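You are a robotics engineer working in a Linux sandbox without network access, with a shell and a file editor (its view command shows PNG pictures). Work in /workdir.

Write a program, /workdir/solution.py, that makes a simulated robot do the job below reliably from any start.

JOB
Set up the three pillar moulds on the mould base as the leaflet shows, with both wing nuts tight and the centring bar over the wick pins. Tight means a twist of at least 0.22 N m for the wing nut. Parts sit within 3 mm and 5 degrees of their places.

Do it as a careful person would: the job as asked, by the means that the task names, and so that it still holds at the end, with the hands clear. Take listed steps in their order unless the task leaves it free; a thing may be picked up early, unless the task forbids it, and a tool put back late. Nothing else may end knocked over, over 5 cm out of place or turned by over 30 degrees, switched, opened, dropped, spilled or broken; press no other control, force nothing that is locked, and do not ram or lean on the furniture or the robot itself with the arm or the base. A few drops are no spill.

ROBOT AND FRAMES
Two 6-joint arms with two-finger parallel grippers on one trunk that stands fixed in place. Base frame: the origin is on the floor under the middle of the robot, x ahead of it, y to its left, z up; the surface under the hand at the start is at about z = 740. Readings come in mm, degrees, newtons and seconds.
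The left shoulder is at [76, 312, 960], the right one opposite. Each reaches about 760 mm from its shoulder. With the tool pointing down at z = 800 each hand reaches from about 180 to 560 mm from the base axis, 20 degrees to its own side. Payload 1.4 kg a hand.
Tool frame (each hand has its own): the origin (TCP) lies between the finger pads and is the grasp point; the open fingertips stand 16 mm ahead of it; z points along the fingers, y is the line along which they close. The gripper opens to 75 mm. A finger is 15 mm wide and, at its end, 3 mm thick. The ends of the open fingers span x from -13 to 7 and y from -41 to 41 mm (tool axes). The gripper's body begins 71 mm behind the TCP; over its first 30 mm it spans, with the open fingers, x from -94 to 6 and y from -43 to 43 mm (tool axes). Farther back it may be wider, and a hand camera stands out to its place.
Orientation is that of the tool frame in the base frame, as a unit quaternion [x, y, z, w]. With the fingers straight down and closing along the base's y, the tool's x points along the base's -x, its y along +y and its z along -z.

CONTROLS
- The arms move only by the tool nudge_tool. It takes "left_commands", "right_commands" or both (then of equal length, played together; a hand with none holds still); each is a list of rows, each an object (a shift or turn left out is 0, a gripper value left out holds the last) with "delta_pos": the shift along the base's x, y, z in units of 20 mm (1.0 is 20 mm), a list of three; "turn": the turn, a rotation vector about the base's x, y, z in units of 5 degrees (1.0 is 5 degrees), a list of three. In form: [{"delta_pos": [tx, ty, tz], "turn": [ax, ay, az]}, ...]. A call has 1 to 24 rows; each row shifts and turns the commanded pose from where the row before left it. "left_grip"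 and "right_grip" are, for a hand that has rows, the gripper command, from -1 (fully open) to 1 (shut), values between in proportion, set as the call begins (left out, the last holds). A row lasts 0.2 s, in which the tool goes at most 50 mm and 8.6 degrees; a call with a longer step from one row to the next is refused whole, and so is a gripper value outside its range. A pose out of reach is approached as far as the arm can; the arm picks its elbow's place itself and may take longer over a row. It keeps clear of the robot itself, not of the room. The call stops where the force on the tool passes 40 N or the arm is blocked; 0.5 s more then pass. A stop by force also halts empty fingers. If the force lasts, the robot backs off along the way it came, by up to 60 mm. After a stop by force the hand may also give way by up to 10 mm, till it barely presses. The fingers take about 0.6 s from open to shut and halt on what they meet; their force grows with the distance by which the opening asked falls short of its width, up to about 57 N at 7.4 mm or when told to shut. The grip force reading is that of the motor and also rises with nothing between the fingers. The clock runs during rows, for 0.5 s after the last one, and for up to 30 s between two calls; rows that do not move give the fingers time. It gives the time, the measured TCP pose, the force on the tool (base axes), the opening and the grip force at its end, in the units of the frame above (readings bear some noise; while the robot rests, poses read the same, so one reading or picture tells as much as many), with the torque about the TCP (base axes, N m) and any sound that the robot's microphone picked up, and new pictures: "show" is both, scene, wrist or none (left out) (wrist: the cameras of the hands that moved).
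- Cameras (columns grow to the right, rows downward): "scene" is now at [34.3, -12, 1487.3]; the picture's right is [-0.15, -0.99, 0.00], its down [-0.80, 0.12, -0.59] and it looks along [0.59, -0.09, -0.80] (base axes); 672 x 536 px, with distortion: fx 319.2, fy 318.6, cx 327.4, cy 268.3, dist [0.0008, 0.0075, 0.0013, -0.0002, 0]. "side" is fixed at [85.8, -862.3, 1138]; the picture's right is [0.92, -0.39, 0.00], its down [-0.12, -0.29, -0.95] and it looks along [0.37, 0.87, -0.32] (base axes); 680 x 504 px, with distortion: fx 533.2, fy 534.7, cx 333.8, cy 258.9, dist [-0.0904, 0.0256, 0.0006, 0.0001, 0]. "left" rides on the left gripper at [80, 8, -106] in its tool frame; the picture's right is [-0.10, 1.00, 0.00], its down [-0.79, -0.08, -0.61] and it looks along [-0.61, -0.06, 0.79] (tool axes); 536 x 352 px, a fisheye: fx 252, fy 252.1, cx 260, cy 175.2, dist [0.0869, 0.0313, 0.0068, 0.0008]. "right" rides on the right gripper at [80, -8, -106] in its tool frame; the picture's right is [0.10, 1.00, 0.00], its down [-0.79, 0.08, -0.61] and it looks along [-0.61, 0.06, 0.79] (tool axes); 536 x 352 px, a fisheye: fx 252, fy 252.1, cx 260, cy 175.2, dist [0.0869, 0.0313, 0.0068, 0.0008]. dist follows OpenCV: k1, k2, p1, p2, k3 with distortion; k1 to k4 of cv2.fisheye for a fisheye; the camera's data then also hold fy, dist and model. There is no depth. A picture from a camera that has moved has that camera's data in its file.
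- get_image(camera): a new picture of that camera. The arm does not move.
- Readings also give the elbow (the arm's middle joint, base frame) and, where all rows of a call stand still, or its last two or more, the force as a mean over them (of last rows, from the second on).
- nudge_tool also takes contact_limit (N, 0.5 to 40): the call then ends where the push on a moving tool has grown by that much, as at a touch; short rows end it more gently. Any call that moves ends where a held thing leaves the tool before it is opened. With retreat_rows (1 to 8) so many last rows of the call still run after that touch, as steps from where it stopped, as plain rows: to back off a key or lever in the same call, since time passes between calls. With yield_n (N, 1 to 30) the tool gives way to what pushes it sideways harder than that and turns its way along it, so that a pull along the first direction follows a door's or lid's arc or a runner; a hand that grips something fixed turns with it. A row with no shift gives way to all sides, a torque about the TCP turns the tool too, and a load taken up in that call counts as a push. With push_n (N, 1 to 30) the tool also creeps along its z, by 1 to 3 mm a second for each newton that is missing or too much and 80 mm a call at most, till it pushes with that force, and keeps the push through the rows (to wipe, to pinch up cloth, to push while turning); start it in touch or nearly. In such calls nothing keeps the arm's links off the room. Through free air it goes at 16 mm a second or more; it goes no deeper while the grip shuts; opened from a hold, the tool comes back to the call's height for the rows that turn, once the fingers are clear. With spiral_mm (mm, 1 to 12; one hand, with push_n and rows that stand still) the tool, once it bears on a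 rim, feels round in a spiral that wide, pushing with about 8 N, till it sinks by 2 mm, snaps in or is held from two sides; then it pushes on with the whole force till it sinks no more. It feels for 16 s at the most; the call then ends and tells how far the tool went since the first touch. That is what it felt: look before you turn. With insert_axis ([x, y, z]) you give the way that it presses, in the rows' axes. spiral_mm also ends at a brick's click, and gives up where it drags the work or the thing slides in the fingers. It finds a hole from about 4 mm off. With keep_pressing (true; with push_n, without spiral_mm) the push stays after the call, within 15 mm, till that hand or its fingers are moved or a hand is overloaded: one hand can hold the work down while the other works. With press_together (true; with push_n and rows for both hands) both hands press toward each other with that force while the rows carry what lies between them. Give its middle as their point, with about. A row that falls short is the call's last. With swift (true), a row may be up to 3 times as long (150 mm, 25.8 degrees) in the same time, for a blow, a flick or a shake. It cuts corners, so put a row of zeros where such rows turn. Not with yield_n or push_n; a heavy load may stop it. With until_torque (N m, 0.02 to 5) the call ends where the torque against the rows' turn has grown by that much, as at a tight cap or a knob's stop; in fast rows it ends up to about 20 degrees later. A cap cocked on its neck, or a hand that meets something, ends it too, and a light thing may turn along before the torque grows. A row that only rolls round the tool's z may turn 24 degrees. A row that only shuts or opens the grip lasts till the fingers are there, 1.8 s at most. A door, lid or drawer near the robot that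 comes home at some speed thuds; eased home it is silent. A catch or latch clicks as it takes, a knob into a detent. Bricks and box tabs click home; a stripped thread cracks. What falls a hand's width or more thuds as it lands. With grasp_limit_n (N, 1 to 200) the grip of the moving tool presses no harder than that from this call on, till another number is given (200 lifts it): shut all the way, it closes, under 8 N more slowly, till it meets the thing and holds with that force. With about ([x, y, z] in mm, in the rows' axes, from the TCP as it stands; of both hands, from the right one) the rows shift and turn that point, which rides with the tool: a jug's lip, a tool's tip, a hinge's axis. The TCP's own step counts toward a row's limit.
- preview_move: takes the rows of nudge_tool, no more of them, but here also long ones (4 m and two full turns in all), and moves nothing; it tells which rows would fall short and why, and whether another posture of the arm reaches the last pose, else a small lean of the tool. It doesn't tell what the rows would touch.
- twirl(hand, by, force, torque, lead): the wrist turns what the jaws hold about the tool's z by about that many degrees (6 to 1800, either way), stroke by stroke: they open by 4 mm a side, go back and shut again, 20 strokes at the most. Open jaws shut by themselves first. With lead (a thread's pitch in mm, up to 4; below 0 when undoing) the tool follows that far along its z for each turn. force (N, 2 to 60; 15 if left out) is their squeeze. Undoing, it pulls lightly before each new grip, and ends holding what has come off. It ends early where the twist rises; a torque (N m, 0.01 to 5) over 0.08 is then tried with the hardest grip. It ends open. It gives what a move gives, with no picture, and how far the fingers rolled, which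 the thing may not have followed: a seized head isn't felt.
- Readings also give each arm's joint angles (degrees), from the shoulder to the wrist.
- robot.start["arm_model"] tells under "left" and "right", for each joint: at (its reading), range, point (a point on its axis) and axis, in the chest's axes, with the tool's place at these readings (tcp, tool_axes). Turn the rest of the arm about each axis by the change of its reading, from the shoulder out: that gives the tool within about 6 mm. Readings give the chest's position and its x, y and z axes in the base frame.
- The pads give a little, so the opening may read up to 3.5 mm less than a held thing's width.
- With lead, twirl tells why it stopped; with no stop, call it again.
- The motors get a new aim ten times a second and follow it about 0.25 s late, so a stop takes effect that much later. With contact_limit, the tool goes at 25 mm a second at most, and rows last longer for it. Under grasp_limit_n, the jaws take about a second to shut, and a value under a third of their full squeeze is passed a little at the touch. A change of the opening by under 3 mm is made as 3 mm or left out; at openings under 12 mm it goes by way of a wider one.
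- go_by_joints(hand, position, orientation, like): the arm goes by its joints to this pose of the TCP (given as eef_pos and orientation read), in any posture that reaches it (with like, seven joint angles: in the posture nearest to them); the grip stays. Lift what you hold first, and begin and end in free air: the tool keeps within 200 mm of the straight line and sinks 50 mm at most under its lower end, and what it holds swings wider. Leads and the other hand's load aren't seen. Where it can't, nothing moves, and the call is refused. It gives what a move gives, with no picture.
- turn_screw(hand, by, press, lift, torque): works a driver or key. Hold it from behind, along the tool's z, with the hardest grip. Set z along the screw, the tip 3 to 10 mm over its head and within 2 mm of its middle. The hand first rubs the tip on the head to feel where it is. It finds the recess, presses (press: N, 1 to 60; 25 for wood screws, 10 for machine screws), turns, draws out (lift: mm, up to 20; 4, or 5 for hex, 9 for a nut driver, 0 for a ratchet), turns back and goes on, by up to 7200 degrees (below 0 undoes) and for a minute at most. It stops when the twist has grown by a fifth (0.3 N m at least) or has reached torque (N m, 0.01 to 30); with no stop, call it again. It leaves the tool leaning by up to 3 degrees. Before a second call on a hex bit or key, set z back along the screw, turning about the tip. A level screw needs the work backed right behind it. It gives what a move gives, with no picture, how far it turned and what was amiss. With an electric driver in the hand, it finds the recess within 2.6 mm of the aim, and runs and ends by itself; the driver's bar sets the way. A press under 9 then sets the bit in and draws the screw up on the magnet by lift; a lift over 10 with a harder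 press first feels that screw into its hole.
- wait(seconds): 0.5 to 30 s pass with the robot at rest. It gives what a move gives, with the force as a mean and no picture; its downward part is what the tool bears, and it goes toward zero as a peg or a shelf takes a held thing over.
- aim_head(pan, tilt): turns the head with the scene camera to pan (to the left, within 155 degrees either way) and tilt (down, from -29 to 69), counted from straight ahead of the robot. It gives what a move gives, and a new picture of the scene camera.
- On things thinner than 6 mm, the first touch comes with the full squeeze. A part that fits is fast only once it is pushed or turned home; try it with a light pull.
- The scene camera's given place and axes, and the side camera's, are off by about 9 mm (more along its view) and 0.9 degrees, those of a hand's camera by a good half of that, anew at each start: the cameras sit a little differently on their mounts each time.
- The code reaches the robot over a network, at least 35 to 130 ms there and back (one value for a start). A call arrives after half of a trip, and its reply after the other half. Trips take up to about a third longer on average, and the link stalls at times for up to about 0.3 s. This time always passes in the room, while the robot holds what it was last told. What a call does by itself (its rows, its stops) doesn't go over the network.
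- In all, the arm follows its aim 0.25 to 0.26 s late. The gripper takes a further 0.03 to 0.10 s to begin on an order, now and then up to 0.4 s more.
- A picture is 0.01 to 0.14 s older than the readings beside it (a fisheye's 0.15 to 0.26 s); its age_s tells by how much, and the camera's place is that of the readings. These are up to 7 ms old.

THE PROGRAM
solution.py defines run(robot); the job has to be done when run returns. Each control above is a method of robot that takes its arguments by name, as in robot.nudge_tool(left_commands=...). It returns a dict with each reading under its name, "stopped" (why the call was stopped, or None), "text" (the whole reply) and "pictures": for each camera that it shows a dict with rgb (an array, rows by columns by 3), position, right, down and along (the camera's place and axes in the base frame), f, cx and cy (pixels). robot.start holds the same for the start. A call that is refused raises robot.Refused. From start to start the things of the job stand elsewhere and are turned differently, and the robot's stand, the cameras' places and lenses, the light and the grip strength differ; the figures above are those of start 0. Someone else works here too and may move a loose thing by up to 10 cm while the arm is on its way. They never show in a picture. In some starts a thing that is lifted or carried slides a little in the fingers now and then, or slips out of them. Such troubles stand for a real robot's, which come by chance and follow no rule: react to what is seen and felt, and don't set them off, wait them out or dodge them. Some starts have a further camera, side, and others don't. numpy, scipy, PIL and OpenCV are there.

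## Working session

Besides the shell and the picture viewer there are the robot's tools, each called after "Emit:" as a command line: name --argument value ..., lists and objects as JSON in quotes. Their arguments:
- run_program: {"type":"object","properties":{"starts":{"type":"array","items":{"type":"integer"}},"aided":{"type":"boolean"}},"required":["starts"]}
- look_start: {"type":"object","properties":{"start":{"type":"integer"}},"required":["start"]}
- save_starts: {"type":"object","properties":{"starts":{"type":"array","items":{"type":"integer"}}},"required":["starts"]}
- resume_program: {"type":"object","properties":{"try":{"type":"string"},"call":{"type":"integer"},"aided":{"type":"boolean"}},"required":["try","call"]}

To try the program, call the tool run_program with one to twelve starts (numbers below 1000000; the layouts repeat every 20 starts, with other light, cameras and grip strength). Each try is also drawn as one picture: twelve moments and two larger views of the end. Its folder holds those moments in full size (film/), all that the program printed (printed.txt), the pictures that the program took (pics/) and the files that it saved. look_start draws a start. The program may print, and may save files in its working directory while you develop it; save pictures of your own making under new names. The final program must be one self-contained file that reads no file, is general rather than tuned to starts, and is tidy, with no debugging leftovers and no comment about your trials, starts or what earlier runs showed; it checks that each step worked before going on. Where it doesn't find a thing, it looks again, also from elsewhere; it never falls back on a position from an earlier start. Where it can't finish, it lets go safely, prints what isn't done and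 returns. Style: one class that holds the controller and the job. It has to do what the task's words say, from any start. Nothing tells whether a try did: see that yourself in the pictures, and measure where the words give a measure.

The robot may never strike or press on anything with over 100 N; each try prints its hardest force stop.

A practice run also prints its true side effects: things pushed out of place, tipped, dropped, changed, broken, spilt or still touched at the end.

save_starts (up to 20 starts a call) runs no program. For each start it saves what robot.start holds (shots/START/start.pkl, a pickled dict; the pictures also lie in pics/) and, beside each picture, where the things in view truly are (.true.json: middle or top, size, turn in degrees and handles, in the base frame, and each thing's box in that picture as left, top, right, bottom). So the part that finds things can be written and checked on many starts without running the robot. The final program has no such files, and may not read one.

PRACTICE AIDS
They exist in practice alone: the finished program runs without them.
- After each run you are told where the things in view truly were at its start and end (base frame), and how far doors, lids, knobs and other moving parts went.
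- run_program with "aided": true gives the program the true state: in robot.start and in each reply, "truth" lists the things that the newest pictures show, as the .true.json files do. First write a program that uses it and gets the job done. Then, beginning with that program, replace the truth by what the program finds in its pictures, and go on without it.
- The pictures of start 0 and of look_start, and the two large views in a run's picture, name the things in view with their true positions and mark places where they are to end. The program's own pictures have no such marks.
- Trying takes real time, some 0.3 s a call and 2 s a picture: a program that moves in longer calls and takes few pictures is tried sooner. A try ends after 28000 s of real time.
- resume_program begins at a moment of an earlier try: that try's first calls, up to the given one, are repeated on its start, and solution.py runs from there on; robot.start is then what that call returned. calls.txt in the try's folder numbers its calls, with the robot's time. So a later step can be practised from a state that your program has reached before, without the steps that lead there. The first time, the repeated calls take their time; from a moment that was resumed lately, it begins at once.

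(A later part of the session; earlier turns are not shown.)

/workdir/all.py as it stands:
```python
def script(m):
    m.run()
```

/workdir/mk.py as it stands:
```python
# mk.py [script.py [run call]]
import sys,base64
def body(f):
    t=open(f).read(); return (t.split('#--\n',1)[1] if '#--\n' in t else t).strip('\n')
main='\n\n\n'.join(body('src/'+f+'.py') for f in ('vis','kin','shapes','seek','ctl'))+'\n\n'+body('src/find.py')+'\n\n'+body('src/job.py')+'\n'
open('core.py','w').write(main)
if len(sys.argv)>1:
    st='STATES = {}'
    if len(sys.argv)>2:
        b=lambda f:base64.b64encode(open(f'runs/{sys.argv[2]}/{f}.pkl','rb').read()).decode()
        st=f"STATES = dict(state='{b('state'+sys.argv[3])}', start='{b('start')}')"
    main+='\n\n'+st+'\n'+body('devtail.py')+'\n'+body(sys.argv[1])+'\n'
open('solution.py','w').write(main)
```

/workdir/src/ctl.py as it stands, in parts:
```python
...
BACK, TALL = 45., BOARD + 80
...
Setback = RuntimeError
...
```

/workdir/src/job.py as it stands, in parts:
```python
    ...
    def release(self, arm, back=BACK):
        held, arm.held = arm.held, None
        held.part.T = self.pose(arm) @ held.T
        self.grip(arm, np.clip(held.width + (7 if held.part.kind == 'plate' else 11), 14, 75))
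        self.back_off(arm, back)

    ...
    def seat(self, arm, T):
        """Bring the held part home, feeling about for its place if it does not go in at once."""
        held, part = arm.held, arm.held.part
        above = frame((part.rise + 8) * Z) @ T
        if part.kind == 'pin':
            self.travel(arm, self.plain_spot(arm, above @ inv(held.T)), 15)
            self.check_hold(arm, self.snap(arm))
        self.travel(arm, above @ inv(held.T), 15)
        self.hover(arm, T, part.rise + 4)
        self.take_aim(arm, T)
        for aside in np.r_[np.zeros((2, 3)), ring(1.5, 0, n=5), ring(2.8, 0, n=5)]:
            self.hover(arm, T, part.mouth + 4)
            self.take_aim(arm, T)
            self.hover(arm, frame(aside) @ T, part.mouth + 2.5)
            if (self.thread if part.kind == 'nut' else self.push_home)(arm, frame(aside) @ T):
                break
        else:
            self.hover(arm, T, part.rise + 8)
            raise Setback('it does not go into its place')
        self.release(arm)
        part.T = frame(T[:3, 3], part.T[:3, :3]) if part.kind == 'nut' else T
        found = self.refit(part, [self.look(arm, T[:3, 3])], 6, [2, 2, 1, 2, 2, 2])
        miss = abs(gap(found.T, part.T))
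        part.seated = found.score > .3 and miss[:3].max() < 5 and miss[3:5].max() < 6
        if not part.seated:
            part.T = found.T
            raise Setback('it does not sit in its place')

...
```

```bash
cd /workdir && cat src/ctl.py
```

```text
from seek import *
#--
ERROR_SPREAD = np.array([[5, 5, 12, .8, .8, .8], [.7, .7, .7, 2.5, 2, 2.5], [.1, .04, .04, .25, .3, .3], [8, 8, 3, .5, .4, .1]])
PLAY = np.array([.1, 0, 0, 0, 0, .07])
FRICTION = np.array([.11, .3, .18, .22, .22, .19])
BACK, TALL = 45., BOARD + 80
FINGER = np.array([(6.5, 17.5, -36), (6.5, 7.05, -11), (6.5, 2.2, 16), (6.5, 0, 16), (-7.6, 0, 16), (-20.8, 0, 0), (-34.7, 0, -24)])
TIGHT = .45
Setback = RuntimeError


class Moulds:
    def __init__(self, robot):
        self.robot, self.now = robot, robot.start
        self.arms = self.left, self.right = [make_arm(robot.start, side) for side in ('left', 'right')]
        for arm, other in self.arms, self.arms[::-1]:
            arm.neighbour = np.array([other.points[0], put(forward(other, other.parked), -45 * X)])[:, :2]
            arm.cast = colour_cast(robot.start['pictures'][arm.side])
            arm.view = make_view(robot.start['pictures'][arm.side], arm.cast)
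            arm.given = inv(reading(self.now, arm.side)) @ arm.view.T
            arm.q = np.array(self.now[arm.side + '_joint angles'])[JOINTS]
            arm.play, arm.lead = np.zeros((2, 6))
            arm.opening, arm.held, arm.sights, arm.marks = 75., None, [], []
            set_errors(arm, np.zeros((4, 6)))
        self.chance = np.random.default_rng(0)
        self.errors, self.floor, self.changed, self.slots = np.zeros(60), TABLE, True, [-69.5, 0, 69.5]
        self.base, self.plate, self.bar = make_base(), make_plate(), make_bar()
        self.boards = [make_board('seal board', ((80, 106), (-95, 95), (9, 31))),
                       make_board('clamp board', *[((x - 3.8, x + 3.8), (-106, 2), (9, 18)) for x in (-60.4, 60.4)])]
        self.seals, self.pins, self.tubes = ([make(size) for size in SIZES] for make in (make_seal, make_pin, make_tube))
        self.nuts = [make_nut(x) for x in (-POST, POST)]
        self.parts = [*self.seals, *self.pins, *self.tubes, self.plate, *self.nuts, self.bar]
        self.landmarks = [self.base, *self.boards]
        self.furniture = [make_leaflet(), make_tray()]
        self.shelf = make_thing('shelf', None, [block((-900, -60), (350, 1200), (0, 800))])
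        self.trunk = make_thing('trunk', None, [block((-200, 150), (-500, 500), (800, 890))], T=frame())
        self.things = [*self.landmarks, *self.parts, *self.furniture, self.shelf, self.trunk]

    # Moving

    def call(self, name, **arguments):
        self.now = getattr(self.robot, name)(**arguments)
        for arm in self.arms:
            q = np.array(self.now[arm.side + '_joint angles'])[JOINTS]
            arm.q, arm.play = q, np.clip(arm.play + arm.q - q, -PLAY, PLAY)
        return self.now['stopped'] or 'the pose is out of reach' * ('out of reach' in self.now['text'])

    def come_to_rest(self, arm):
        """Wait till the arm has stopped swinging."""
        for _ in range(20):
            before = reading(self.now, arm.side)
            self.call('wait', seconds=.5)
            if np.linalg.norm(gap(reading(self.now, arm.side), before)) < .6:
                break

    def pose(self, arm):
        """Where the tool truly is."""
        return carried(arm, arm.q, arm.play) @ inv(forward(arm, arm.q)) @ reading(self.now, arm.side)

    def steer(self, arm, postures, rest=2, **options):
        """Move the arm's aim through the postures; gives why it was stopped, if it was."""
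        aims = [forward(arm, joints(arm, self.pose(arm)) + arm.lead)]
        for q in postures:
            aims += list(between(aims[-1], forward(arm, q), 49, 8.5))
        steps = [gap(B, A) for A, B in zip(aims, aims[1:])] + [np.zeros(6)] * rest
        arm.lead = np.zeros(6)
        for first in range(0, len(steps), 24):
            rows = [{'delta_pos': (d[:3] / 20).tolist(), 'turn': (d[3:] / 5).tolist()} for d in steps[first:first + 24]]
            stopped = self.call('nudge_tool', **{arm.side + '_commands': rows}, **options)
            if stopped or (first + 24 >= len(steps) and arm.q[2] < 38):
                self.come_to_rest(arm)
            if arm.held and self.now[arm.side + '_opening'] < max(arm.held.width - 3, 1):
                arm.held.part.T, arm.held = None, None
                raise Setback('it slipped out of the fingers')
            if stopped:
                return stopped
        arm.lead = postures[-1] - joints(arm, self.pose(arm))

    def follow(self, arm, path, rest=2, touch=False, **options):
        """Lead the tool through the poses, allowing for the lag that friction gives each joint.

        A stretched arm swings, so that part of a long way is a move of its own."""
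        q = joints(arm, np.r_[[self.pose(arm)], path])
        lags = [np.clip(arm.lead, -FRICTION, FRICTION)]
        for step in np.diff(q, axis=0):
            lags.append(np.clip(lags[-1] + 3 * step, -FRICTION, FRICTION))
        stretched = q[:-1, 2] < (46 if q[:, 2].min() < 36 and np.ptp(q[:, 2]) > 25 else 0)
        for leg in np.split((q + lags - lags[0] + arm.lead)[1:], 1 + np.flatnonzero(np.diff(stretched))):
            stopped = self.steer(arm, leg, rest, **options)
            if stopped and (options or 'force' in stopped or np.linalg.norm((carried(arm, leg[-1]) - self.pose(arm))[:3, 3]) > 25):
                break
            stopped = None
        if not touch:
            arm.lead = np.clip(arm.lead, -FRICTION, FRICTION)
            if stopped and not options:
                raise Setback(stopped)
        return stopped

    def bear(self, arm, T, point, force, shake=0., drift=0.):
        """Aim at a pose so that the arm pushes there with a force, circling sideways so that nothing jams."""
        q = joints(arm, T)
        start, end = joints(arm, self.pose(arm)) + arm.lead, q + drift + strain(arm, q, put(T, point), force)
        way = np.array([(start + end) / 2, end])
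        if shake:
            radius = np.array([.5, 1, 1, 1, 1, 1, 1, .8, .6, .3, 0])[:, None] * shake
            a = np.radians(np.arange(len(radius)) * 60)
            circle = joints(arm, frames(T[:3, 3] + radius * np.c_[np.cos(a), np.sin(a), 0 * a], T[:3, :3])) - q
            way = np.r_[way[:1], end + circle]
        return self.steer(arm, way, 1)

    def relax(self, arm):
        """Take the load off the arm where it stands."""
        self.bear(arm, self.pose(arm), np.zeros(3), np.zeros(3))

    def line(self, arm, T, step=8., **options):
        return self.follow(arm, between(self.pose(arm), T, step, step / 2), **options)

    def settle(self, arm, T, within=1., tries=4, point=(0, 0, 0)):
        """Go to a pose near by, and make up for the joints' softness till the tool's point is there."""
        for _ in range(tries):
            at = self.pose(arm)
            if np.linalg.norm((put(T, point) - put(at, point)) * [1, 1, .5]) < within and np.linalg.norm(gap(T, at)[3:]) < 1:
                break
            self.line(arm, T)

    def back_off(self, arm, back=BACK):
        """Draw the hand back along its fingers, less far where the arm would come to its limits."""
        way = self.pose(arm) @ frames(np.outer(np.linspace(-back, -20, 6), Z), np.eye(3))
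        self.line(arm, way[np.minimum(room(arm, joints(arm, way)), 0).argmax()], 10)

    def grip(self, arm, opening, force=200):
        arm.opening = float(round(opening))
        self.call('nudge_tool', **{arm.side + '_commands': [{}], arm.side + '_grip': 1 - arm.opening / 37.5}, grasp_limit_n=force)
        return self.now[arm.side + '_opening']

    def clearance(self, arm, poses, opening=None, skip=None, touch=False, floor=TABLE):
        """The least distance of the hand, and of what it holds, from the things around, for each pose."""
        balls = hand_balls(arm.opening if opening is None else opening)
        if touch:
            balls = balls - np.outer(np.interp(balls[:, 2], [-15, 5], [0, 4]), [0, 0, 0, 1])
        if arm.held:
            skip = arm.held.part
            edges = put(arm.held.T, np.concatenate([s.edges[::5, :3] for s in skip.shape if s.sign > 0]))
            balls = np.r_[balls, np.insert(edges[::1 + len(edges) // 150], 3, 1, axis=1)]
        P = np.einsum('nij,mj->nmi', poses[:, :3, :3], balls[:, :3]) + poses[:, None, :3, 3]
        motor = [[*(arm.wrist + (arm.points[4] - arm.wrist) * k), 1] for k in (1, 1.7)]
        P = np.concatenate([P, (links(arm, inverse(arm, poses))[3] @ np.transpose(motor))[:, :3].swapaxes(1, 2)], 1)
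        radius = np.r_[balls[:, 3], 40, 40]
        return np.minimum(self.least_gap(P, radius, skip), (P[..., 2] - radius).min(1) - np.maximum(floor, self.floor))

    def least_gap(self, P, radius, skip):
        """The least distance from the things for each row of balls."""
        least = (P[..., 2] - TABLE - radius).min(1)
        middle = P.mean(1)
        size = np.linalg.norm(P - middle[:, None], axis=2).max(1)
        for thing in self.things:
            if thing.T is not None and thing is not skip:
                near = distance(thing, middle) < size + np.minimum(least, 60) + np.max(radius)
                if near.any():
                    least[near] = np.minimum(least[near], (distance(thing, P[near]) - radius).min(1))
        return least

    def raised(self, arm, T, rise):
        """The posture with the tool that much higher, drawn toward the shoulder as far as its reach needs."""
        inward = unit((arm.points[0] - T[:3, 3]) * [1, 1, 0])
        q = joints(arm, frames(T[:3, 3] + Z * rise + np.outer(np.arange(0, 200, 10), inward), T[:3, :3]))
        fine = np.flatnonzero(room(arm, q) > min(2, room(arm, joints(arm, T)) - .1))
        return q[fine[0]] if len(fine) else joints(arm, T)

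    def travel(self, arm, T, margin=20.):
        """Go to a pose by the lowest way that keeps clear of the things."""
        best, ends = None, (self.pose(arm), T)
        for height in (0, 830, 870, 910, 950, 990, 1030, 1070):
            stations = [joints(arm, ends[0]), *(self.raised(arm, E, max(0, height - E[2, 3])) for E in ends), joints(arm, T)]
            q = np.concatenate([np.linspace(a, b, 41) for a, b in zip(stations, stations[1:])])
            path = carried(arm, q)
            effort = np.maximum(np.linalg.norm(np.diff(path[:, :3, 3], axis=0), axis=1) / 38,
                                np.linalg.norm(turn_of(path[1:, :3, :3] @ path[:-1, :3, :3].swapaxes(1, 2)), axis=1) / 7)
            effort = np.r_[0, effort.cumsum()] + 1e-9 * np.arange(len(q))

            def sampled(n):
                return carried(arm, np.transpose([np.interp(np.linspace(0, effort[-1], n), effort, j) for j in q.T]))
            path = sampled(int(effort[-1] * 3) + 3)
            away = path[:, None, :3, 3] - path[[0, -1], :3, 3]
            free = self.clearance(arm, path, floor=np.where(np.linalg.norm(away[..., :2], axis=2).min(1) > 80, TALL - 15, TABLE))
            away = np.linalg.norm(away, axis=2) * .3
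            spare = (free - np.minimum(margin, (free[[0, -1]] + away - 1).min(1))).min()
            if best is None or spare > best[0]:
                best = spare, sampled(int(effort[-1]) + 2)[1:]
            if spare >= 0:
                break
        return self.follow(arm, best[1], rest=3)

    def park(self, arm):
        self.travel(arm, carried(arm, arm.parked))

    def make_way(self, arm):
        """Get the other arm out of this one's way."""
        other = self.left if arm is self.right else self.right
        if abs(other.q[1:5] - FOLDED).max() > 10:
            self.park(other)
        return arm

    def nearest(self, point):
        return self.make_way(min(self.arms, key=lambda arm: np.linalg.norm(arm.points[0] - point)))

    def fold(self, arm):
        """Draw the hand in toward its shoulder, so that it swings clear of the furniture at the side."""
        self.follow(arm, carried(arm, np.linspace(arm.q, [arm.q[0], *FOLDED, arm.q[5]], 7)[1:]), rest=0)

    # Seeing

    def around(self, thing, T, skip=()):
        """The shapes and poses of the things that may hide a part of this one at T."""
        return [(t.shape, t.T) for t in self.things if t is not thing and t.T is not None and t.shape
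                and all(t is not s for s in skip) and distance(t, T[None, :3, 3])[0] < (150 if thing.grasps else 240)]

    def refit(self, thing, views, reach, doubt, slack=.01, mates=()):
        """Find a thing near its pose; mates are things that are fixed to it."""
        others, mates = self.around(thing, thing.T, mates), [(t.shape, inv(thing.T) @ t.T) for t in mates]
        T = slide(views, thing.shape, thing.T, reach, others, mates)
        return max((fit(views, thing.shape, start, doubt, others, prior=thing.T, slack=slack, mates=mates) for start in (T, thing.T)),
                   key=lambda f: f.score - .004 * ((gap(f.T, thing.T) / doubt) ** 2).sum())

    def blind(self, arm):
        """The part of the hand's picture that the hand itself may fill."""
        hand = np.zeros(arm.view.size[::-1], np.uint8)
        finger = np.r_[FINGER, [(-70, 0, -40), (6.5, 0, -71), (6.5, 32, -60)]] + Y * self.now[arm.side + '_opening'] / 2
        body = [(x, y, z) for x in (-94, 10) for y in (-75, 0, 75) for z in (-58, -110)]
        for points in (finger, finger * [1, -1, 1], body):
            cv2.fillConvexPoly(hand, cv2.convexHull(lens(arm.view, put(inv(arm.mount), points)).astype(np.int32)), 1)
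        return cv2.dilate(hand, np.ones((9, 9)))

    def snap(self, arm):
        """A picture of the hand's camera."""
        self.come_to_rest(arm)
        v = make_view(self.robot.get_image(camera=arm.side)['pictures'][arm.side], arm.cast)
        v.T = self.pose(arm) @ arm.mount
        if arm.held:
            arm.held.part.T = self.pose(arm) @ arm.held.T
        dark = (v.smooth.max(2) < .55 * v.level) & (np.ptp(v.smooth, axis=2) < .12 * v.level)
        v.free = 1 - cv2.dilate(cv2.morphologyEx(self.blind(arm) & dark, cv2.MORPH_OPEN, np.ones((3, 3))), np.ones((7, 7)))
        return v

    def look(self, arm, at, trust=12):
        """A picture of a place; the base or the board next to it shows where the hand is, better than the joints do.

        If they differ by more than trust (mm), it is the landmark that has moved."""
        arm.foot = arm.stand
        v = self.snap(arm)
        mark = min(self.landmarks, key=lambda t: distance(t, at[None])[0])
        riders = [p for p in self.parts if p.T is not None and (p.seated if mark is self.base else distance(mark, p.T[None, :3, 3])[0] < 10)]
        mates = [p for p in riders if p.seated and p.kind in ('seal', 'plate')]

        def shift(found):
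            d = gap(found.T, mark.T) * [1, 1, 0, 0, 0, 1]
            return d, np.linalg.norm(d * [1, 1, 0, 0, 0, 3])
        found = self.refit(mark, [v], 9, [2, 2, 2, .4, .4, .4], mates=mates)
        lost = found.score < .5 and found.seen > 400
        if lost or shift(found)[1] > trust:
            loose = self.refit(mark, [v], 90 if lost else 15, [40, 40, 2, .4, .4, 5], mates=mates)
            d, size = shift(loose)
            if size > trust and loose.seen > 400 and loose.score > max(.55, found.score + (.15 if size > 15 else -.02)):
                found, motion = loose, moved(mark.T, d) @ inv(mark.T)
                for thing in mark, *riders:
                    thing.T = motion @ thing.T
                if arm.held and mark is self.base:
                    raise Setback('the base has moved')
        if found.score > .45:
            arm.foot = mark.T @ inv(found.T) @ arm.foot
        v.T = self.pose(arm) @ arm.mount
        return v

    def vantages(self, arm, target, ranges, margin):
        """Tool poses that look at a point, the most upright first."""
        azimuth = angle(Z, X, target - arm.points[0])
        side, tilt, roll, stand = spread((-75, -50, -25, 0, 25, 50, 75), (0, 15, 30, 45, 60), range(-135, 136, 45), ranges)
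        R = pointing(azimuth + side, tilt, roll)
        poses = frames(target - R[:, :, 2] * stand[:, None], R)[np.argsort(tilt + abs(roll) + abs(side), kind='stable')]
        poses = poses[(room(arm, joints(arm, poses)) > 6) & (poses[:, :3, :3] @ arm.mount[:3, 3] @ Z > 20)]
        return poses[self.clearance(arm, poses) > margin]

    def outlooks(self, arm, middle, count):
        """High tool poses that together show all the table around a point from several sides."""
        poses = np.concatenate([self.vantages(arm, middle + 90 * d, (230, 290), 40) for d in ring(1, 0, n=4)])
        eyes = poses @ arm.mount
        x, y = spread(*[np.arange(-240, 241, 40)] * 2)
        ground = np.c_[x, y, 0 * x] + middle
        C = np.einsum('nmi,nij->nmj', ground - eyes[:, None, :3, 3], eyes[:, :3, :3])
        worth = sample(np.pad(1 - self.blind(arm)[1:-1, 1:-1], 1), lens(arm.view, C)) * np.minimum(
            350 * (eyes[:, 2, 3:] - TABLE) / (C * C).sum(2), 1)
        need, chosen = np.exp(-(x * x + y * y) / 300 ** 2), []
        for _ in range(count):
            chosen.append((worth @ need).argmax())
            need *= 1 - .6 * worth[chosen[-1]]
            worth *= np.minimum(np.linalg.norm(eyes[:, :3, 3] - eyes[chosen[-1], :3, 3], axis=1, keepdims=True) / 120, 1)
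        return poses[sorted(chosen, key=lambda i: joints(arm, poses[i])[5])]

    def adjust(self, guesses):
        """Fit the arms' errors and the landmarks' places to all sights of them and of the fingers."""
        def misses(x):
            places = x[48:].reshape(3, 4)
            for mark, guess, d in zip(self.landmarks, guesses, places):
                mark.T = moved(guess, np.r_[d[:3], 0, 0, d[3]])
            shared = places.mean(0) * [1, 1, 0, 0]
            out = [shared / 20, ((places - shared) / [10, 10, .3, 4]).ravel()]
            for arm, errors in zip(self.arms, x[:48].reshape(2, 4, 6)):
                set_errors(arm, errors)
                out.append((errors / ERROR_SPREAD).ravel())
                if arm.sights:
                    q, play, rest, seen, weight, known = map(np.array, zip(*[(s.q, s.play, s.rest, s.T, s.weight, s.mark.T) for s in arm.sights]))
                    out.append((weight @ gap(carried(arm, q, play) @ rest @ arm.mount @ seen, known)[..., None]).ravel())
                out += [((lens(m.view, put(inv(arm.mount), m.P)) - m.uv) * m.normal).sum(1) * m.weight for m in arm.marks]
            return np.concatenate(out)
        self.errors = least_squares(misses, self.errors, loss='soft_l1', f_scale=2, max_nfev=7).x
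        return misses(self.errors)

    def sight(self, arm, s, reach):
        """Note where a shot shows its landmark, and which way round the base fits it better."""
        v, shape = s.view, s.mark.shape
        v.T = carried(arm, s.q, s.play) @ s.rest @ arm.mount
        T = slide([v], shape, s.mark.T, reach, turns=(-4, 0, 4))
        starts = [slide([v], shape, frame((T - v.T)[:3, 3] * nearer) @ T, 9, turns=(-2, 0, 2)) for nearer in (-.06, -.03, .03)]

        def best(starts):
            return max((fit([v], shape, T, [20] * 3 + [5] * 3, reaches=(6, 5, 3, 2, 2)) for T in starts), key=lambda f: f.score)
        found, s.reversed = best([s.mark.T, T, *starts]), 0.
        if s.mark is self.base:
            other = best([found.T @ ROUND[12]])
            other.T, s.reversed = other.T @ ROUND[12], other.score - found.score
            found = other if s.reversed > 0 else found
        if found.score > .5 and found.seen > 500:
            doubt = 4 * np.linalg.inv(found.info) + np.diag([.4, .4, .4, .12, .12, .15]) ** 2
            s.T, s.weight = inv(v.T) @ found.T, np.linalg.cholesky(np.linalg.inv(doubt)).T
            arm.sights.append(s)

    def mark_fingers(self, arm, v, opening, reach):
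        """Where the view shows the edges of the fingers."""
        corners = FINGER + Y * (opening / 2 + .5)
        P, along = np.concatenate([
            [np.linspace(a, b, 2 * n + 1)[1::2], np.tile(unit(b - a), (n, 1))]
            for i, n in ((0, 14), (1, 10), (2, 3), (4, 9), (5, 10)) for a, b in (corners[i:i + 2], corners[i:i + 2] * [1, -1, 1])], 1)
        uv = lens(v, put(inv(arm.mount), P))
        normal = unit((lens(v, put(inv(arm.mount), P + along / 10)) - uv)[:, ::-1] * [1, -1])
        offset, weight = match(v, Bag(uv=uv, normal=normal, line=np.zeros(len(P), bool), channels=np.array([CHANNELS[None]])), reach)
        return Bag(view=v, P=P, uv=uv + normal * offset[:, None], normal=normal, weight=weight * 2 / reach)

    def round_trip(self, arm):
        """Tool poses that look at the base in postures as unlike each other as can be."""
        far = np.linalg.norm(self.base.T[:2, 3] - arm.points[0, :2]) > 600
        poses = self.vantages(arm, self.base.T[:3, 3] + 40 * Z, (130, 170, 220) if far else (100, 130, 170), 40)
        q = joints(arm, poses) * [2, .5, .5, 1, 1.5, .6]
        chosen = [0]
        while len(chosen) < min(10, len(q)):
            chosen.append(np.linalg.norm(q[:, None] - q[chosen], axis=2).min(1).argmax())
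        return poses[[0] + sorted(chosen[1:], key=lambda i: q[i, 5])]

    def calibrate(self):
        """Look at the boards and the base from many postures, and learn how the arms and cameras truly sit."""
        self.floor, guesses = TALL, [mark.T for mark in self.landmarks]
        rigid = [(thing, thing.T) for thing in (*self.furniture, *self.pins) if thing.T is not None]
        for arm, board in zip(self.arms, self.boards):
            shots = []
            for mark in board, self.base:
                for T in self.outlooks(arm, board.T[:3, 3], 5) if mark is board else self.round_trip(arm):
                    self.travel(arm, T, 35)
                    shots.append(Bag(view=self.snap(arm), mark=mark, q=arm.q, play=arm.play,
                                     rest=inv(forward(arm, arm.q)) @ reading(self.now, arm.side)))
                    self.sight(arm, shots[-1], 60 if len(arm.sights) < 2 else 36)
                    self.adjust(guesses)
                    for thing, first in rigid:
                        thing.T = frame(self.errors[48:].reshape(3, 4)[:, :3].mean(0)) @ first
            arm.sights = []
            for shot in shots:
                self.sight(arm, shot, 12)
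            fingers = make_view({**self.robot.start['pictures'][arm.side],
                                 'rgb': np.percentile([s.view.rgb for s in shots], 75, axis=0).astype(np.uint8)})
            for reach in (10, 6, 4, 2, 2):
                arm.marks = [self.mark_fingers(arm, fingers, 75, reach)]
                self.adjust(guesses)
            for shot in shots:
                del shot.view
            self.park(arm)
            if len(arm.sights) < 7:
                raise Setback(f'the {arm.side} camera does not make out the base and its board')
        if sum(s.reversed for arm in self.arms for s in arm.sights) > 0:
            self.base.T = self.base.T @ ROUND[12]
        self.slots.sort(reverse=bool(self.base.T[1, 0] > 0))
```

```bash
cd /workdir && cat src/find.py src/seek.py src/shapes.py
```

```text
from ctl import *
#--
    # Finding

    def level_under(self, P):
        """The height of the table, board, base or seated plate under the points."""
        z = np.full(len(P), TABLE)
        for mark in self.landmarks + [self.plate] * bool(self.plate.seated):
            if mark.T is not None:
                Q = put(inv(mark.T), P)
                for b in mark.blocks[mark.blocks[:, 6] == 0]:
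                    z[(abs(Q[:, :2] - b[:2]) < b[3:5]).all(1)] = (mark.T[2, 3] if mark.grasps else TABLE) + b[2] + b[5]
        return z

    def laid(self, part, T):
        """The nearest pose in which the part rests flat, and whether it then lies wholly on one level."""
        if part.kind == 'pin' and abs(T[2, 2]) > .8:
            return frame([*T[:2, 3], BOARD + 2], T[:3, :3]), True
        if part.kind == 'tube' and T[2, 2] < -.7:
            T = T @ part.same[-1]
        lean = min(part.leans, key=lambda a: abs(np.degrees(np.arccos(T[2, 2])) - a))
        way = np.cross(Z, T[:3, 2]) if lean else T[:3, 0]
        if lean and part.kind == 'nut':
            way = T[:3, 0] * np.sign(T[:3, 0] @ way)
        flat = frame(R=spin(Z, angle(Z, X, way))) @ resting(part, turn(X * lean))
        flat = frame((middle_of(part, T) - middle_of(part, flat)) * [1, 1, 0]) @ flat
        levels = self.level_under(put(flat, np.concatenate([s.edges[:, :3] for s in part.shape])))
        return frame(Z * levels.max()) @ flat, np.ptp(levels) < 1

    def tumble(self, part, middle, views):
        """Find how a nut lies, by trying all ways against the spans of its silhouettes."""
        ways, sightings = unit(ring(1, 0, n=16))[:, :2].T, []
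        for v in views:
            _, labels, _, centres = cv2.connectedComponentsWithStats((v.channels[..., 4] > 120 * BRASSY).astype(np.uint8))
            scale = v.f[0] / np.linalg.norm(v.T[:3, 3] - middle)
            near = np.linalg.norm(centres - pixel(v, middle), axis=1) < 20 * scale
            uv = np.argwhere(np.isin(labels, 1 + np.flatnonzero(near[1:])))[:, ::-1]
            if len(uv) > 60 * scale ** 2:
                sightings.append((v, (uv @ ways).max(0) + .5))
        if len(sightings) < 2:
            return Bag(T=frame(middle), score=0., seen=0.)
        across = [np.eye(3) - np.outer(*[ray(v, ways @ span / 8)] * 2) for v, span in sightings]
        middle = np.linalg.solve(sum(across) + np.eye(3) / 1e3, sum(a @ v.T[:3, 3] for a, (v, _) in zip(across, sightings)) + middle / 1e3)
        R = Rotation.random(4000, random_state=1).as_matrix()
        points = np.concatenate([s.points[::1 + len(s.points) // 20] for s in part.shape])
        centre = points[(points @ R[:, 0].T).argmax(0)].mean(0)
        points = (points - centre) @ R.swapaxes(1, 2) + middle
        misses = [(pixel(v, points) @ ways).max(1) - span for v, span in sightings]
        cost = sum(((m - m @ ways.T @ ways / 8) ** 2).mean(1) for m in misses)
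        return max((fit(views, part.shape, frame(middle, R[i]) @ frame(-centre), [3, 3, 3, 15, 15, 15], reaches=(4, 3, 3, 2, 2), slack=.5)
                    for i in np.argsort(cost)[:8]), key=lambda f: f.score)

    def candidate(self, thing, T, views):
        """Fit a thing whose footprint has been seen at T."""
        if thing.kind == 'nut':
            return self.tumble(thing, T[:3, 3] + (BOARD + 4) * Z, views)
        T = frame(TABLE * Z) @ T
        if not thing.grasps:
            f = fit(views, thing.shape, slide(views, thing.shape, T, 12), [20, 20, 10, 1, 1, 4], reaches=(6, 5, 3, 2, 2), prior=T)
            f.T = frame(at_height(views[0], pixel(views[0], f.T[:3, 3]), TABLE), spin(Z, angle(Z, X, f.T[:3, 0])))
            return f
        T[2, 3] += self.level_under(middle_of(thing, T)[None])[0] - TABLE + 9 * (thing.kind == 'plate')
        starts = [T, T @ ROUND[12]] if thing.kind == 'plate' else [T]
        others = self.around(thing, T)
        return max((fit(views, thing.shape, slide(views, thing.shape, S, 12, others, turns=(-8, 0, 8), level=True), [4, 4, 4, 6, 6, 6],
                        others, (4, 3, 3, 2, 2), slack=.7) for S in starts), key=lambda f: f.score)

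    def search(self, things, views, zone):
        """Find things of one kind in a zone of the table, by their footprints first and then by their edges."""
        found, first = [], things[0]
        for known in self.things:
            if known.T is not None and first.grasps:
                zone = zone & (distance(known, np.insert(GROUND, 2, BOARD + 10, axis=2)) > 0)
        for k, (_, height, tint, _) in enumerate(first.looks):
            field = chart(views, TABLE + 4 + height, tint)
            for thing in things[:1] if first.kind in ('nut', 'pin') else things:
                lean, _, _, yaws = thing.looks[k]
                rest = resting(thing, turn(X * lean)) if thing.footprint is None else frame()
                footprint = put(rest, corners(thing))[:, :2] if thing.footprint is None else np.array(thing.footprint, float)
                for likeness, T in matches(field, footprint, yaws, zone, len(things) + 5):
                    f = self.candidate(thing, T @ rest, views)
                    f.worth = f.score * min(1, f.seen / 60) + .15 * min(likeness, 1.4)
                    found += [(f, t) for t in things if t.name == thing.name or t.kind == 'pin']
        for f, thing in sorted(found, key=lambda pair: -pair[0].worth):
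            taken = any(t.T is not None and distance(t, middle_of(thing, f.T)[None])[0] < (0 if t.kind == 'board' else 4)
                        for t in self.things if t.kind != 'board' or t.kind != thing.kind)
            phantom = any(np.linalg.norm(f.T[:3, 3] - p) < 12 for p in thing.phantoms)
            if thing.T is None and f.worth > thing.sure and not taken and not phantom:
                thing.T = f.T

    def find_bench(self):
        """Find the base, the boards and what stands behind them with the head's camera."""
        x, y = np.moveaxis(GROUND, 2, 0)
        for pan, tilt in (-8, 58), (-25, 52), (12, 52), (-8, 45):
            self.call('aim_head', pan=pan, tilt=tilt)
            picture = self.now['pictures']['scene']
            views = [make_view(picture, colour_cast(picture))]
            if self.base.T is None:
                self.search([self.base], views, x < 700)
            if self.base.T is not None:
                ahead, left = self.base.T[:2, 3]
                for thing, zone in zip(self.boards + self.furniture, (y > left + 100, y < left - 100, x > ahead + 90, x > ahead + 90)):
                    if thing.T is None:
                        self.search([thing], views, zone)
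            if all(t.T is not None for t in self.landmarks + self.furniture):
                break
        if any(t.T is None for t in self.landmarks):
            raise Setback('the base and the boards are not all in sight')
        self.shelf.T = frame(self.boards[0].T[:3, 3])
        self.rack_pins()

    def rack_pins(self):
        for pin, y in zip(self.pins, self.slots):
            if not pin.seated:
                pin.T = self.boards[0].T @ frame([91.5, y, 11])

    def miss_moved(self, views, skip=None):
        """Forget the loose parts that the views should show and do not."""
        for part in self.parts:
            if part.T is not None and not part.seated and part is not skip:
                found = fit(views, part.shape, part.T, [4, 4, 3, 8, 8, 8], self.around(part, part.T), (6, 4, 3, 2, 2), slack=1)
                if found.seen > 200 and found.score < .25:
                    part.T, self.changed = None, True

    def survey(self, afresh):
        """Look over the table from above and find the loose parts; afresh, from new sides and trusting nothing."""
        self.floor, views = TALL, []
        middles = [mark.T[:3, 3] + afresh * self.chance.uniform(-70, 70, 3) * [1, 1, 0] for mark in self.boards + [self.base] * afresh]
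        for part in self.parts:
            if afresh and not part.seated:
                part.T = None
        self.rack_pins()
        for middle in middles:
            arm = self.nearest(middle)
            for i, T in enumerate(self.outlooks(arm, middle, 5)):
                self.travel(arm, T, 35)
                views.append(self.look(arm, middle, 12 if i else 6))
        leaflet = self.furniture[0]
        if leaflet.T is not None:
            T = slide(views, leaflet.shape, leaflet.T, 24, turns=(-4, -2, 0, 2, 4), level=True)
            found = fit(views, leaflet.shape, T, [9, 9, .3, .2, .2, 3], reaches=(6, 4, 3, 2), slack=2)
            leaflet.T = found.T if found.score > .5 else leaflet.T
        self.miss_moved(views)
        zone = np.min([np.linalg.norm(GROUND - middle[:2], axis=2) for middle in middles], 0) < 350
        for kind in ('plate', 'seal', 'nut', 'tube', 'bar', 'pin'):
            lost = [p for p in self.parts if p.kind == kind and p.T is None]
            if lost:
                self.search(lost, views, zone)
        self.floor, self.changed = TABLE, False

    def locate(self, part):
        """Make sure that the part's place is known, and that of the others after a change."""
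        for again in range(4):
            if part.T is None or self.changed:
                self.survey(again > 0)
            if part.T is None:
                part.phantoms = []
        if part.T is None:
            raise LookupError(f'the {part.name} is nowhere to be seen')

    def two_views(self, middle, skip=None):
        """Close views of a point from two sides."""
        arm = self.nearest(middle)
        poses = self.vantages(arm, middle, (80, 110, 140), 20)
        if not len(poses):
            raise Setback('it lies out of reach')
        eyes = (poses @ arm.mount)[:, :3, 3]
        sights = unit(eyes - middle)
        cost = np.interp(self.least_gap(np.linspace(eyes, middle + 0 * eyes, 30, axis=1)[:, :-3], 0, skip), [0, 20], [2, 0])
        cost += np.arange(len(poses)) / len(poses) + np.linalg.norm(eyes - middle, axis=1) / 200 + self.chance.uniform(0, .2, len(poses))
        views = []
        for i in cost.argmin(), (cost + 5 * np.maximum(sights @ sights[cost.argmin()], .6)).argmin():
            self.travel(arm, poses[i])
            views.append(self.look(arm, middle, 12 if views else 5))
        return views

    def inspect(self, part):
        """Look at a loose part from two sides and find how it lies."""
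        views = self.two_views(middle_of(part, part.T), part)
        first, middle = part.T, middle_of(part, part.T)
        fits = [self.tumble(part, middle, views)] if part.kind == 'nut' else []
        for part.T in self.laid(part, first)[0], first:
            fits.append(self.refit(part, views, 12, [6, 6, 3, 8, 8, 8], .5))
        if max(f.score for f in fits) < .5:
            part.T = slide(views, part.shape, first, 45, self.around(part, first), turns=range(-15, 16, 5), level=True)
            fits.append(self.refit(part, views, 6, [6, 6, 3, 8, 8, 8], .5))
        found = max(fits, key=lambda f: f.score)
        T, even = self.laid(part, found.T)
        flat = fit(views, part.shape, T, [4, 4, .5, .4, .4, 6], self.around(part, T), (5, 4, 3, 2, 2), slack=.7)
        part.T = flat.T if flat.score > found.score - (.15 if even else .02) else found.T
        self.miss_moved(views, part)
        if max(flat.score, found.score) < .35:
            part.T, part.phantoms = None, [*part.phantoms, first[:3, 3]]
        if part.T is None or self.changed:
            raise Setback('things are not where they were')
from shapes import *
#--
CELL = 2.
GROUND = np.dstack(np.meshgrid(np.arange(150, 900, CELL), np.arange(-820, 640, CELL)))


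def colour_cast(pic):
    """The camera's colour cast, judged by the table top, which is the greenest wide thing in sight."""
    v = make_view(pic)
    uv = pixel(v, np.insert(GROUND[::5, ::5].reshape(-1, 2), 2, TABLE, axis=1))
    colours = sample(cv2.blur(v.rgb.astype(np.float32), (5, 5)), uv[((uv > 3) & (uv < v.size - 4)).all(1)])
    colours = colours[(colours.max(1) > 70) & (colours.max(1) < 245)]
    colours /= colours.sum(1, keepdims=True)
    order = np.argsort(colours[:, 1] - colours[:, 0])
    return np.median(colours[order[len(order) * 7 // 10:]], 0) / [.322, .347, .331]


def chart(views, z, tint):
    """The views laid on the level z and merged into one map of a tint and of the edges' direction."""
    P = np.insert(GROUND, 2, z, axis=2)
    total, weights = 0, .05
    for v in views:
        uv = pixel(v, P)
        sight = v.T[:3, 3] - P
        weight = sample(np.pad(v.free[2:-2, 2:-2], 2), uv) * np.clip(400 * sight[..., 2] / (sight * sight).sum(2), 0, 1) ** 2
        total = total + np.dstack([sample(tint_map(v, tint).clip(0, 1), uv), grain(sample(v.channels[..., :3], uv))]) * weight[..., None]
        weights = weights + weight[..., None]
    field = (total / weights).astype(np.float32)
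    if tint in ('red', 'gold'):
        field[..., 1:] *= np.minimum(2 * cv2.dilate(field[..., 0], np.ones((9, 9))), 1)[..., None]
    return field


def matches(field, footprint, yaws, zone, count):
    """The places in a zone, with their turns, at which a footprint fits a chart best."""
    half = int(np.linalg.norm(footprint, axis=1).max() / CELL) + 8
    scores = []
    for yaw in yaws:
        mask = np.zeros((2 * half + 1,) * 2, np.uint8)
        corners = (footprint @ spin(Z, yaw)[:2, :2].T / CELL + half) * 16
        cv2.fillConvexPoly(mask, cv2.convexHull(corners.astype(np.int32)), 255, cv2.LINE_AA, 4)
        band = cv2.dilate(mask, cv2.getStructuringElement(cv2.MORPH_ELLIPSE, (13, 13))) - mask
        edges = grain(cv2.GaussianBlur(mask / 4., (0, 0), .8))
        kernel = np.dstack([mask / mask.sum() - .7 * band / band.sum(), edges * 2 / np.linalg.norm(edges, axis=2).sum()])
        scores.append(sum(cv2.filter2D(field[..., i], -1, kernel[..., i], borderType=cv2.BORDER_CONSTANT) for i in range(3)))
    best, turns = np.max(scores, 0), np.argmax(scores, 0)
    peaks = np.argwhere(zone & (best > .25) & (best == cv2.dilate(best, np.ones((11, 11)))))
    peaks = peaks[np.argsort(-best[tuple(peaks.T)])[:count]]
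    return [(best[i, j], frame([*GROUND[i, j], 0], spin(Z, yaws[turns[i, j]]))) for i, j in peaks]
from kin import *
#--
TABLE, BOARD = 740., 749.
SIZES = {'large': (60, 28.5), 'medium': (0, 24.5), 'small': (-60, 20.5)}
HOLES = np.array([x * X for x, _ in SIZES.values()])
POST, DECK, FLOOR, SHOULDER, STUD = 106., 20., 18.5, 101.8, 116.
SEAL_FLOOR, PIN_FOOT, PITCH = 22.5, 5., 1.25
ROUND = frames(np.zeros(3), spin(Z, np.arange(0, 360, 15)))
PIN_TIP = [rod(2, -22, 0, pitch=1.5)]


def block(xs, ys, zs):
    return [np.mean(xs), np.mean(ys), np.mean(zs), np.ptp(xs) / 2, np.ptp(ys) / 2, np.ptp(zs) / 2, 0]


def drum(r, z0, z1, x=0.):
    return [x, 0, (z0 + z1) / 2, r, r, (z1 - z0) / 2, 1]


def make_thing(kind, shape, blocks, **more):
    return Bag(**{'kind': kind, 'name': kind, 'slope': np.eye(3), 'shape': shape, 'blocks': np.array(blocks, float), 'T': None,
                  'grasps': [], 'seated': False, 'failures': 0, 'phantoms': [], 'pinches': [], 'flat': False, 'footprint': None, 'sure': .6, 'push': 4, 'shake': 3, 'leans': [0], 'give': [1.2, .3, 1.2, .7, 1.5, .7], **more})


def grasp(at, tilt, width, yaw=0., pad=(-2, 0, 5), cost=0.):
    """A way to hold a part: the pads' point lies at a point of the part, the tool leans about its closing line."""
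    R = pointing(yaw, tilt)
    return Bag(T=frame(at - R @ pad, R), pad=np.array(pad, float), width=width, gape=16, touch=False, rough=False,
               twist=frame(), cost=cost + ((tilt - 8) / 25) ** 2)


def tip_grasp(at, tilt, width, yaw=0., cost=0., middle=False):
    """A grasp with the very tips, whose lowest corner comes down to the point's height."""
    x = np.interp(tilt, [-40, 0, 40], [-7, -2.5, 3] if middle else [-6.5, -1, 5.5])
    lift = max((6.5 - x) * np.sin(np.radians(tilt)), (-7.6 - x) * np.sin(np.radians(tilt)))
    return grasp(at + Z * lift, tilt, width, yaw, (x, 0, 16), cost)


def corners(part):
    return np.concatenate([s.points for s in part.shape if s.sign > 0])


def middle_of(part, T):
    return put(T, Z * np.ptp(corners(part)[:, 2]) / 2)


def resting(part, R):
    """The pose of a part that rests on the origin, turned by R."""
    T = frame(R=R)
    points = put(T, corners(part))
    return frame(-np.r_[(points.min(0) + points.max(0))[:2] / 2, points[:, 2].min()]) @ T


def screwed(axis, degrees):
    """The motions of a nut that is screwed down by these angles on an upright stud through a point."""
    degrees = np.asarray(degrees, float)
    R = spin(Z, -degrees)
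    return frames(axis - R @ axis - np.multiply.outer(degrees / 360 * PITCH, Z), R)


def make_base():
    shape = [box((-120, 120), (-41.8, 41.8), (0, DECK))]
    blocks = [block((-120, 120), (-42, 42), (0, DECK))]
    for x, r in SIZES.values():
        shape += [rod(r + 1.1, 16.75, DECK, x, sign=-1, style=None), rod(r + 1.1, 18.74, 18.75, x, sign=0, style='line'),
                  rod(2.3, 6, 16.75, x, sign=-1, style='top')]
    for x in (-POST, POST):
        shape += [rod(8.75, DECK, SHOULDER, x), rod(3.8, SHOULDER, 113.5, x)]
        blocks += [drum(9, DECK, SHOULDER, x), drum(4, SHOULDER, STUD, x)]
    return make_thing('base', shape, blocks, looks=[(0, 14, 'grey', range(0, 180, 4))])


def make_board(name, *ledges):
    sides = [((-130, 130), (-110, 110), (0, 9)), *ledges]
    return make_thing('board', [box(*s, pitch=6) for s in sides], [block(xs, ys, (0, zs[1])) for xs, ys, zs in sides], name=name,
                      looks=[(0, 5, 'wood', range(-15, 16, 3))])


def make_leaflet():
    sheet = solid([(x + t, y, z) for x, z in ((0, 0), (147, 258)) for t in (0, 2) for y in (-210, 210)], pitch=8, style='limb')
    return make_thing('leaflet', [sheet], [block((-6, 200), (-215, 215), (-10, 305))], slope=turn(29.7 * Y), footprint=[(x, y) for x in (0, 60) for y in (-212, 212)],
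                      looks=[(0, -4, 'grey', range(-24, 25, 3))])


def make_tray():
    return make_thing('tray', [box((-152, 152), (-104, 104), (0, 48), pitch=8)], [block((-160, 160), (-112, 112), (0, 58))],
                      footprint=ring(1, 0)[:, :2] * [130, 90], looks=[(0, 30, 'red', [0])], sure=.45)


def make_seal(size):
    x, r = SIZES[size]
    shape = [rod(r, 0, 13, tint='red'), rod(2.4, 0, 4, sign=-1, style=None), rod(r - 3.2, 4, 13, sign=-1, style=None)]
    grasps = [tip_grasp(np.array([0, side * (r - 1.6), 6.]), tilt, 3, middle=True) for side in (-1, 1) for tilt in (-24, -12, 0, 12, 24, 36, 46)]
    return make_thing('seal', shape, [drum(r, 0, 13)], name=size + ' seal', home=frame([x, 0, FLOOR]), same=ROUND,
                      pinches=[([(0, 0, 6)] * 2, Y, 2 * r)], grasps=grasps, rise=7, mouth=1.5, force=20, give=[2.5, .4, 1.2, 2, 2, .5], looks=[(0, 13, 'red', [0])])


def make_pin(size):
    shape = [rod(2, 0, 126)]
    grasps = [grasp(Z * z, tilt, 4, cost=(z - 70) / 8) for tilt in range(6, 67, 10) for z in (70, 85, 100)]
    grasps += [grasp(Z * 120, tilt, 4, pad=(-2, 0, 10), cost=20) for tilt in range(0, 61, 15)]
    lying = frame(R=turn(Y * 90))
    for tilt in (-45, -33, -22, 0):
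        g = tip_grasp(put(lying, Z * 85) - 2 * Z, tilt, 4, 180, cost=16)
        g.T, g.touch = inv(lying) @ g.T, True
        grasps.append(g)
    return make_thing('pin', shape, [drum(2, 0, 126)], name=size + ' wick pin', home=frame([SIZES[size][0], 0, PIN_FOOT]),
                      pinches=[([Z * 30, Z * 96], Y, 4)], flat=True, same=np.r_[ROUND, ROUND @ frame(Z * 126, turn(X * 180))], grasps=grasps, rise=31, mouth=17.5, force=200, push=22, leans=[0, 90],
                      looks=[(90, 2, 'grey', range(0, 180, 3))])


def make_tube(size):
    x, r = SIZES[size]
    shape = [rod(r - 4, 0, 80, style='limb'), rod(r - 5.5, 0, 80, sign=-1)]
    same = np.r_[ROUND, ROUND @ frame(Z * 80, turn(X * 180))]
    return make_thing('tube', shape, [drum(r - 4, 0, 77)], name=size + ' tube', home=frame([x, 0, SEAL_FLOOR]), same=same,
                      pinches=[([Z * 8, Z * 72], Y, 2 * r - 8)], grasps=[grasp(Z * 67, tilt, 2 * r - 8) for tilt in range(-48, 85, 12)], rise=122, mouth=9, force=15, shake=5, leans=[0, 90],
                      looks=[(0, 84, 'shade', [0]), (90, r - 6, 'grey', range(0, 180, 10)), (50, 35, 'grey', range(0, 360, 20))])


def make_plate():
    shape = [box((-118, 118), (-28, 28), (0, 6))]
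    shape += [rod(r - 6.5, 0, 6, x, sign=-1) for x, r in SIZES.values()]
    shape += [rod(4.5, 0, 6, x, sign=-1) for x in (-POST, POST)]
    grasps = [tip_grasp(np.array([x, 0, -4.]), tilt, 56, yaw, cost=12 + (x / 25) ** 2)
              for x in (-25, 0, 25) for tilt in (-15, 0, 15, 30) for yaw in (0, 180)]
    grasps += [tip_grasp(np.array([27.85, 0, 0]), tilt, 23, yaw, middle=True) for tilt in (-12, 0, 12, 24) for yaw in (90, 270)]
    return make_thing('plate', shape, [block((-118, 118), (-28, 28), (0, 6))], name='clamp plate',
                      home=frame(Z * SHOULDER), same=np.array([np.eye(4), frame(Z * 6, turn(X * 180))]), pinches=[([(-100, 0, 3), (100, 0, 3)], Y, 56)], flat=True, grasps=grasps, rise=42, mouth=14, force=40, shake=5,
                      looks=[(0, 18, 'blue', range(0, 180, 3))])


def make_bar():
    shape = [box((-76, 76), (-8, 8), (0, 12), pitch=2)]
    for x, _ in SIZES.values():
        shape += [rod(2.4, 9.4, 12, x, r1=4.5, sign=-1, style='top'), rod(2.4, 0, 9.4, x, sign=-1, style=None)]
    grasps = [tip_grasp(np.array([x, 0, 2.5]), tilt, 16, cost=(x / 40) ** 2) for x in (-30, 0, 30) for tilt in (-15, 0, 15, 30, 42)]
    return make_thing('bar', shape, [block((-76, 76), (-8, 8), (0, 12))], name='centring bar',
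                      home=frame(Z * (SHOULDER + 6)), same=ROUND[::12], pinches=[([(-68, 0, 6), (68, 0, 6)], Y, 16)], grasps=grasps, rise=36, force=200, give=[1.5, .3, 1.2, .7, 5, .7],
                      looks=[(0, z, 'wood', range(0, 180, 3)) for z in (10, 24)])


def make_nut(x):
    wing = [(7.5, 0), (14.8, 5.1), (19.7, 12), (19.1, 18.8), (13, 20), (8, 17.5), (5.4, 9.6)]
    shape = [solid(np.r_[ring(7.5, 0, n=24), ring(6.1, 10, n=24)], tint='brass', pitch=1.5)]
    shape += [solid([(side * a, y, z) for a, z in wing for y in (-1.4, 1.4)], tint='brass', pitch=1.5) for side in (-1, 1)]
    grasps = [tip_grasp(Z * 7., tilt, 39, 90) for tilt in (-12, 0, 15, 27, 38, 48)]
    grasps += [tip_grasp(Z * 3., tilt, 14, cost=8, middle=True) for tilt in (0, 15, 27, 38)]
    for side in (-1, 1):
        rest = frame(R=turn(X * 116 * side))
        for tilt in (-35, -30, -15, 0, 15, 30, 42, 47):
            g = tip_grasp(put(rest, Z * 15) - 3 * Z, tilt, 39, 90)
            g.T, g.touch, g.cost = inv(rest) @ g.T, True, g.cost / 3
            grasps.append(g)
    return make_thing('nut', shape, [drum(7.5, 0, 10), block((-19.7, 19.7), (-1.5, 1.5), (3, 20))],
                      name='wing nut', home=frame([x, 0, STUD]), same=ROUND[::12], pinches=[([Z * 13, Z * 16], X, 39), ([Z * 8] * 2, Z, 19), ([Z * 4] * 2, Y, 14)], flat=True, grasps=grasps, rise=12, mouth=1, force=25, tight=False, leans=[0, 116],
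                      footprint=ring(12, 0)[:, :2], sure=.35, looks=[(0, 8, 'gold', [0])])
```

```bash
cd /workdir && cat ed.py && python - <<'E'
import re
t=open('src/job.py').read()
a="""            raise Setback('it does not go into its place')
        self.release(arm)
"""
b="""            raise Setback('it does not go into its place')
        self.release(arm, 25 if part.kind == 'nut' else BACK)
"""
assert t.count(a)==1
open('src/job.py','w').write(t.replace(a,b))
E
python mk.py all.py && (timeout 550 python dry.py 6 17 | tail -8)
```

```text
def edit(f,*pairs):
    s=open(f).read()
    for a,b in pairs:
        assert s.count(a)==1,(s.count(a),a)
        s=s.replace(a,b,1)
    open(f,'w').write(s)
def cut(f,a,b,new):
    s=open(f).read(); i=s.index(a); j=len(s) if b is None else s.index(b,i); open(f,'w').write(s[:i]+new+s[j:])
The moulds are set up.
6 27 553 886 -14 (523, 'right', [15.0, 66.0, 14.0, 95.0, 60.0, -78.0]) sel:l3.2 sem:l3.9 ses:l5.0 pil:l8.9 pim:l11.9 pis:l12.5 tul:l3.2 tum:l8.6 tus:r4.7 plc:r4.4 nuw:r11.9* nuw:r8.0* nuw:r2.9 nuw:r12.3* nuw:r7.2* nuw:r3.9 bac:r6.7
The moulds are set up.
17 28 532 851 -14 (484, 'left', [21.0, 76.0, 14.0, 68.0, 45.0, -60.0]) sel:l3.5 sem:l5.6 ses:l3.0 pil:l8.7 pim:l8.1 pis:l7.5 tul:l9.5 tum:l3.1 tus:l2.5 plc:r15.2 nuw:r9.7* nuw:r1.8 nuw:r11.4* nuw:r8.3* nuw:l5.0 bac:r5.3
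```

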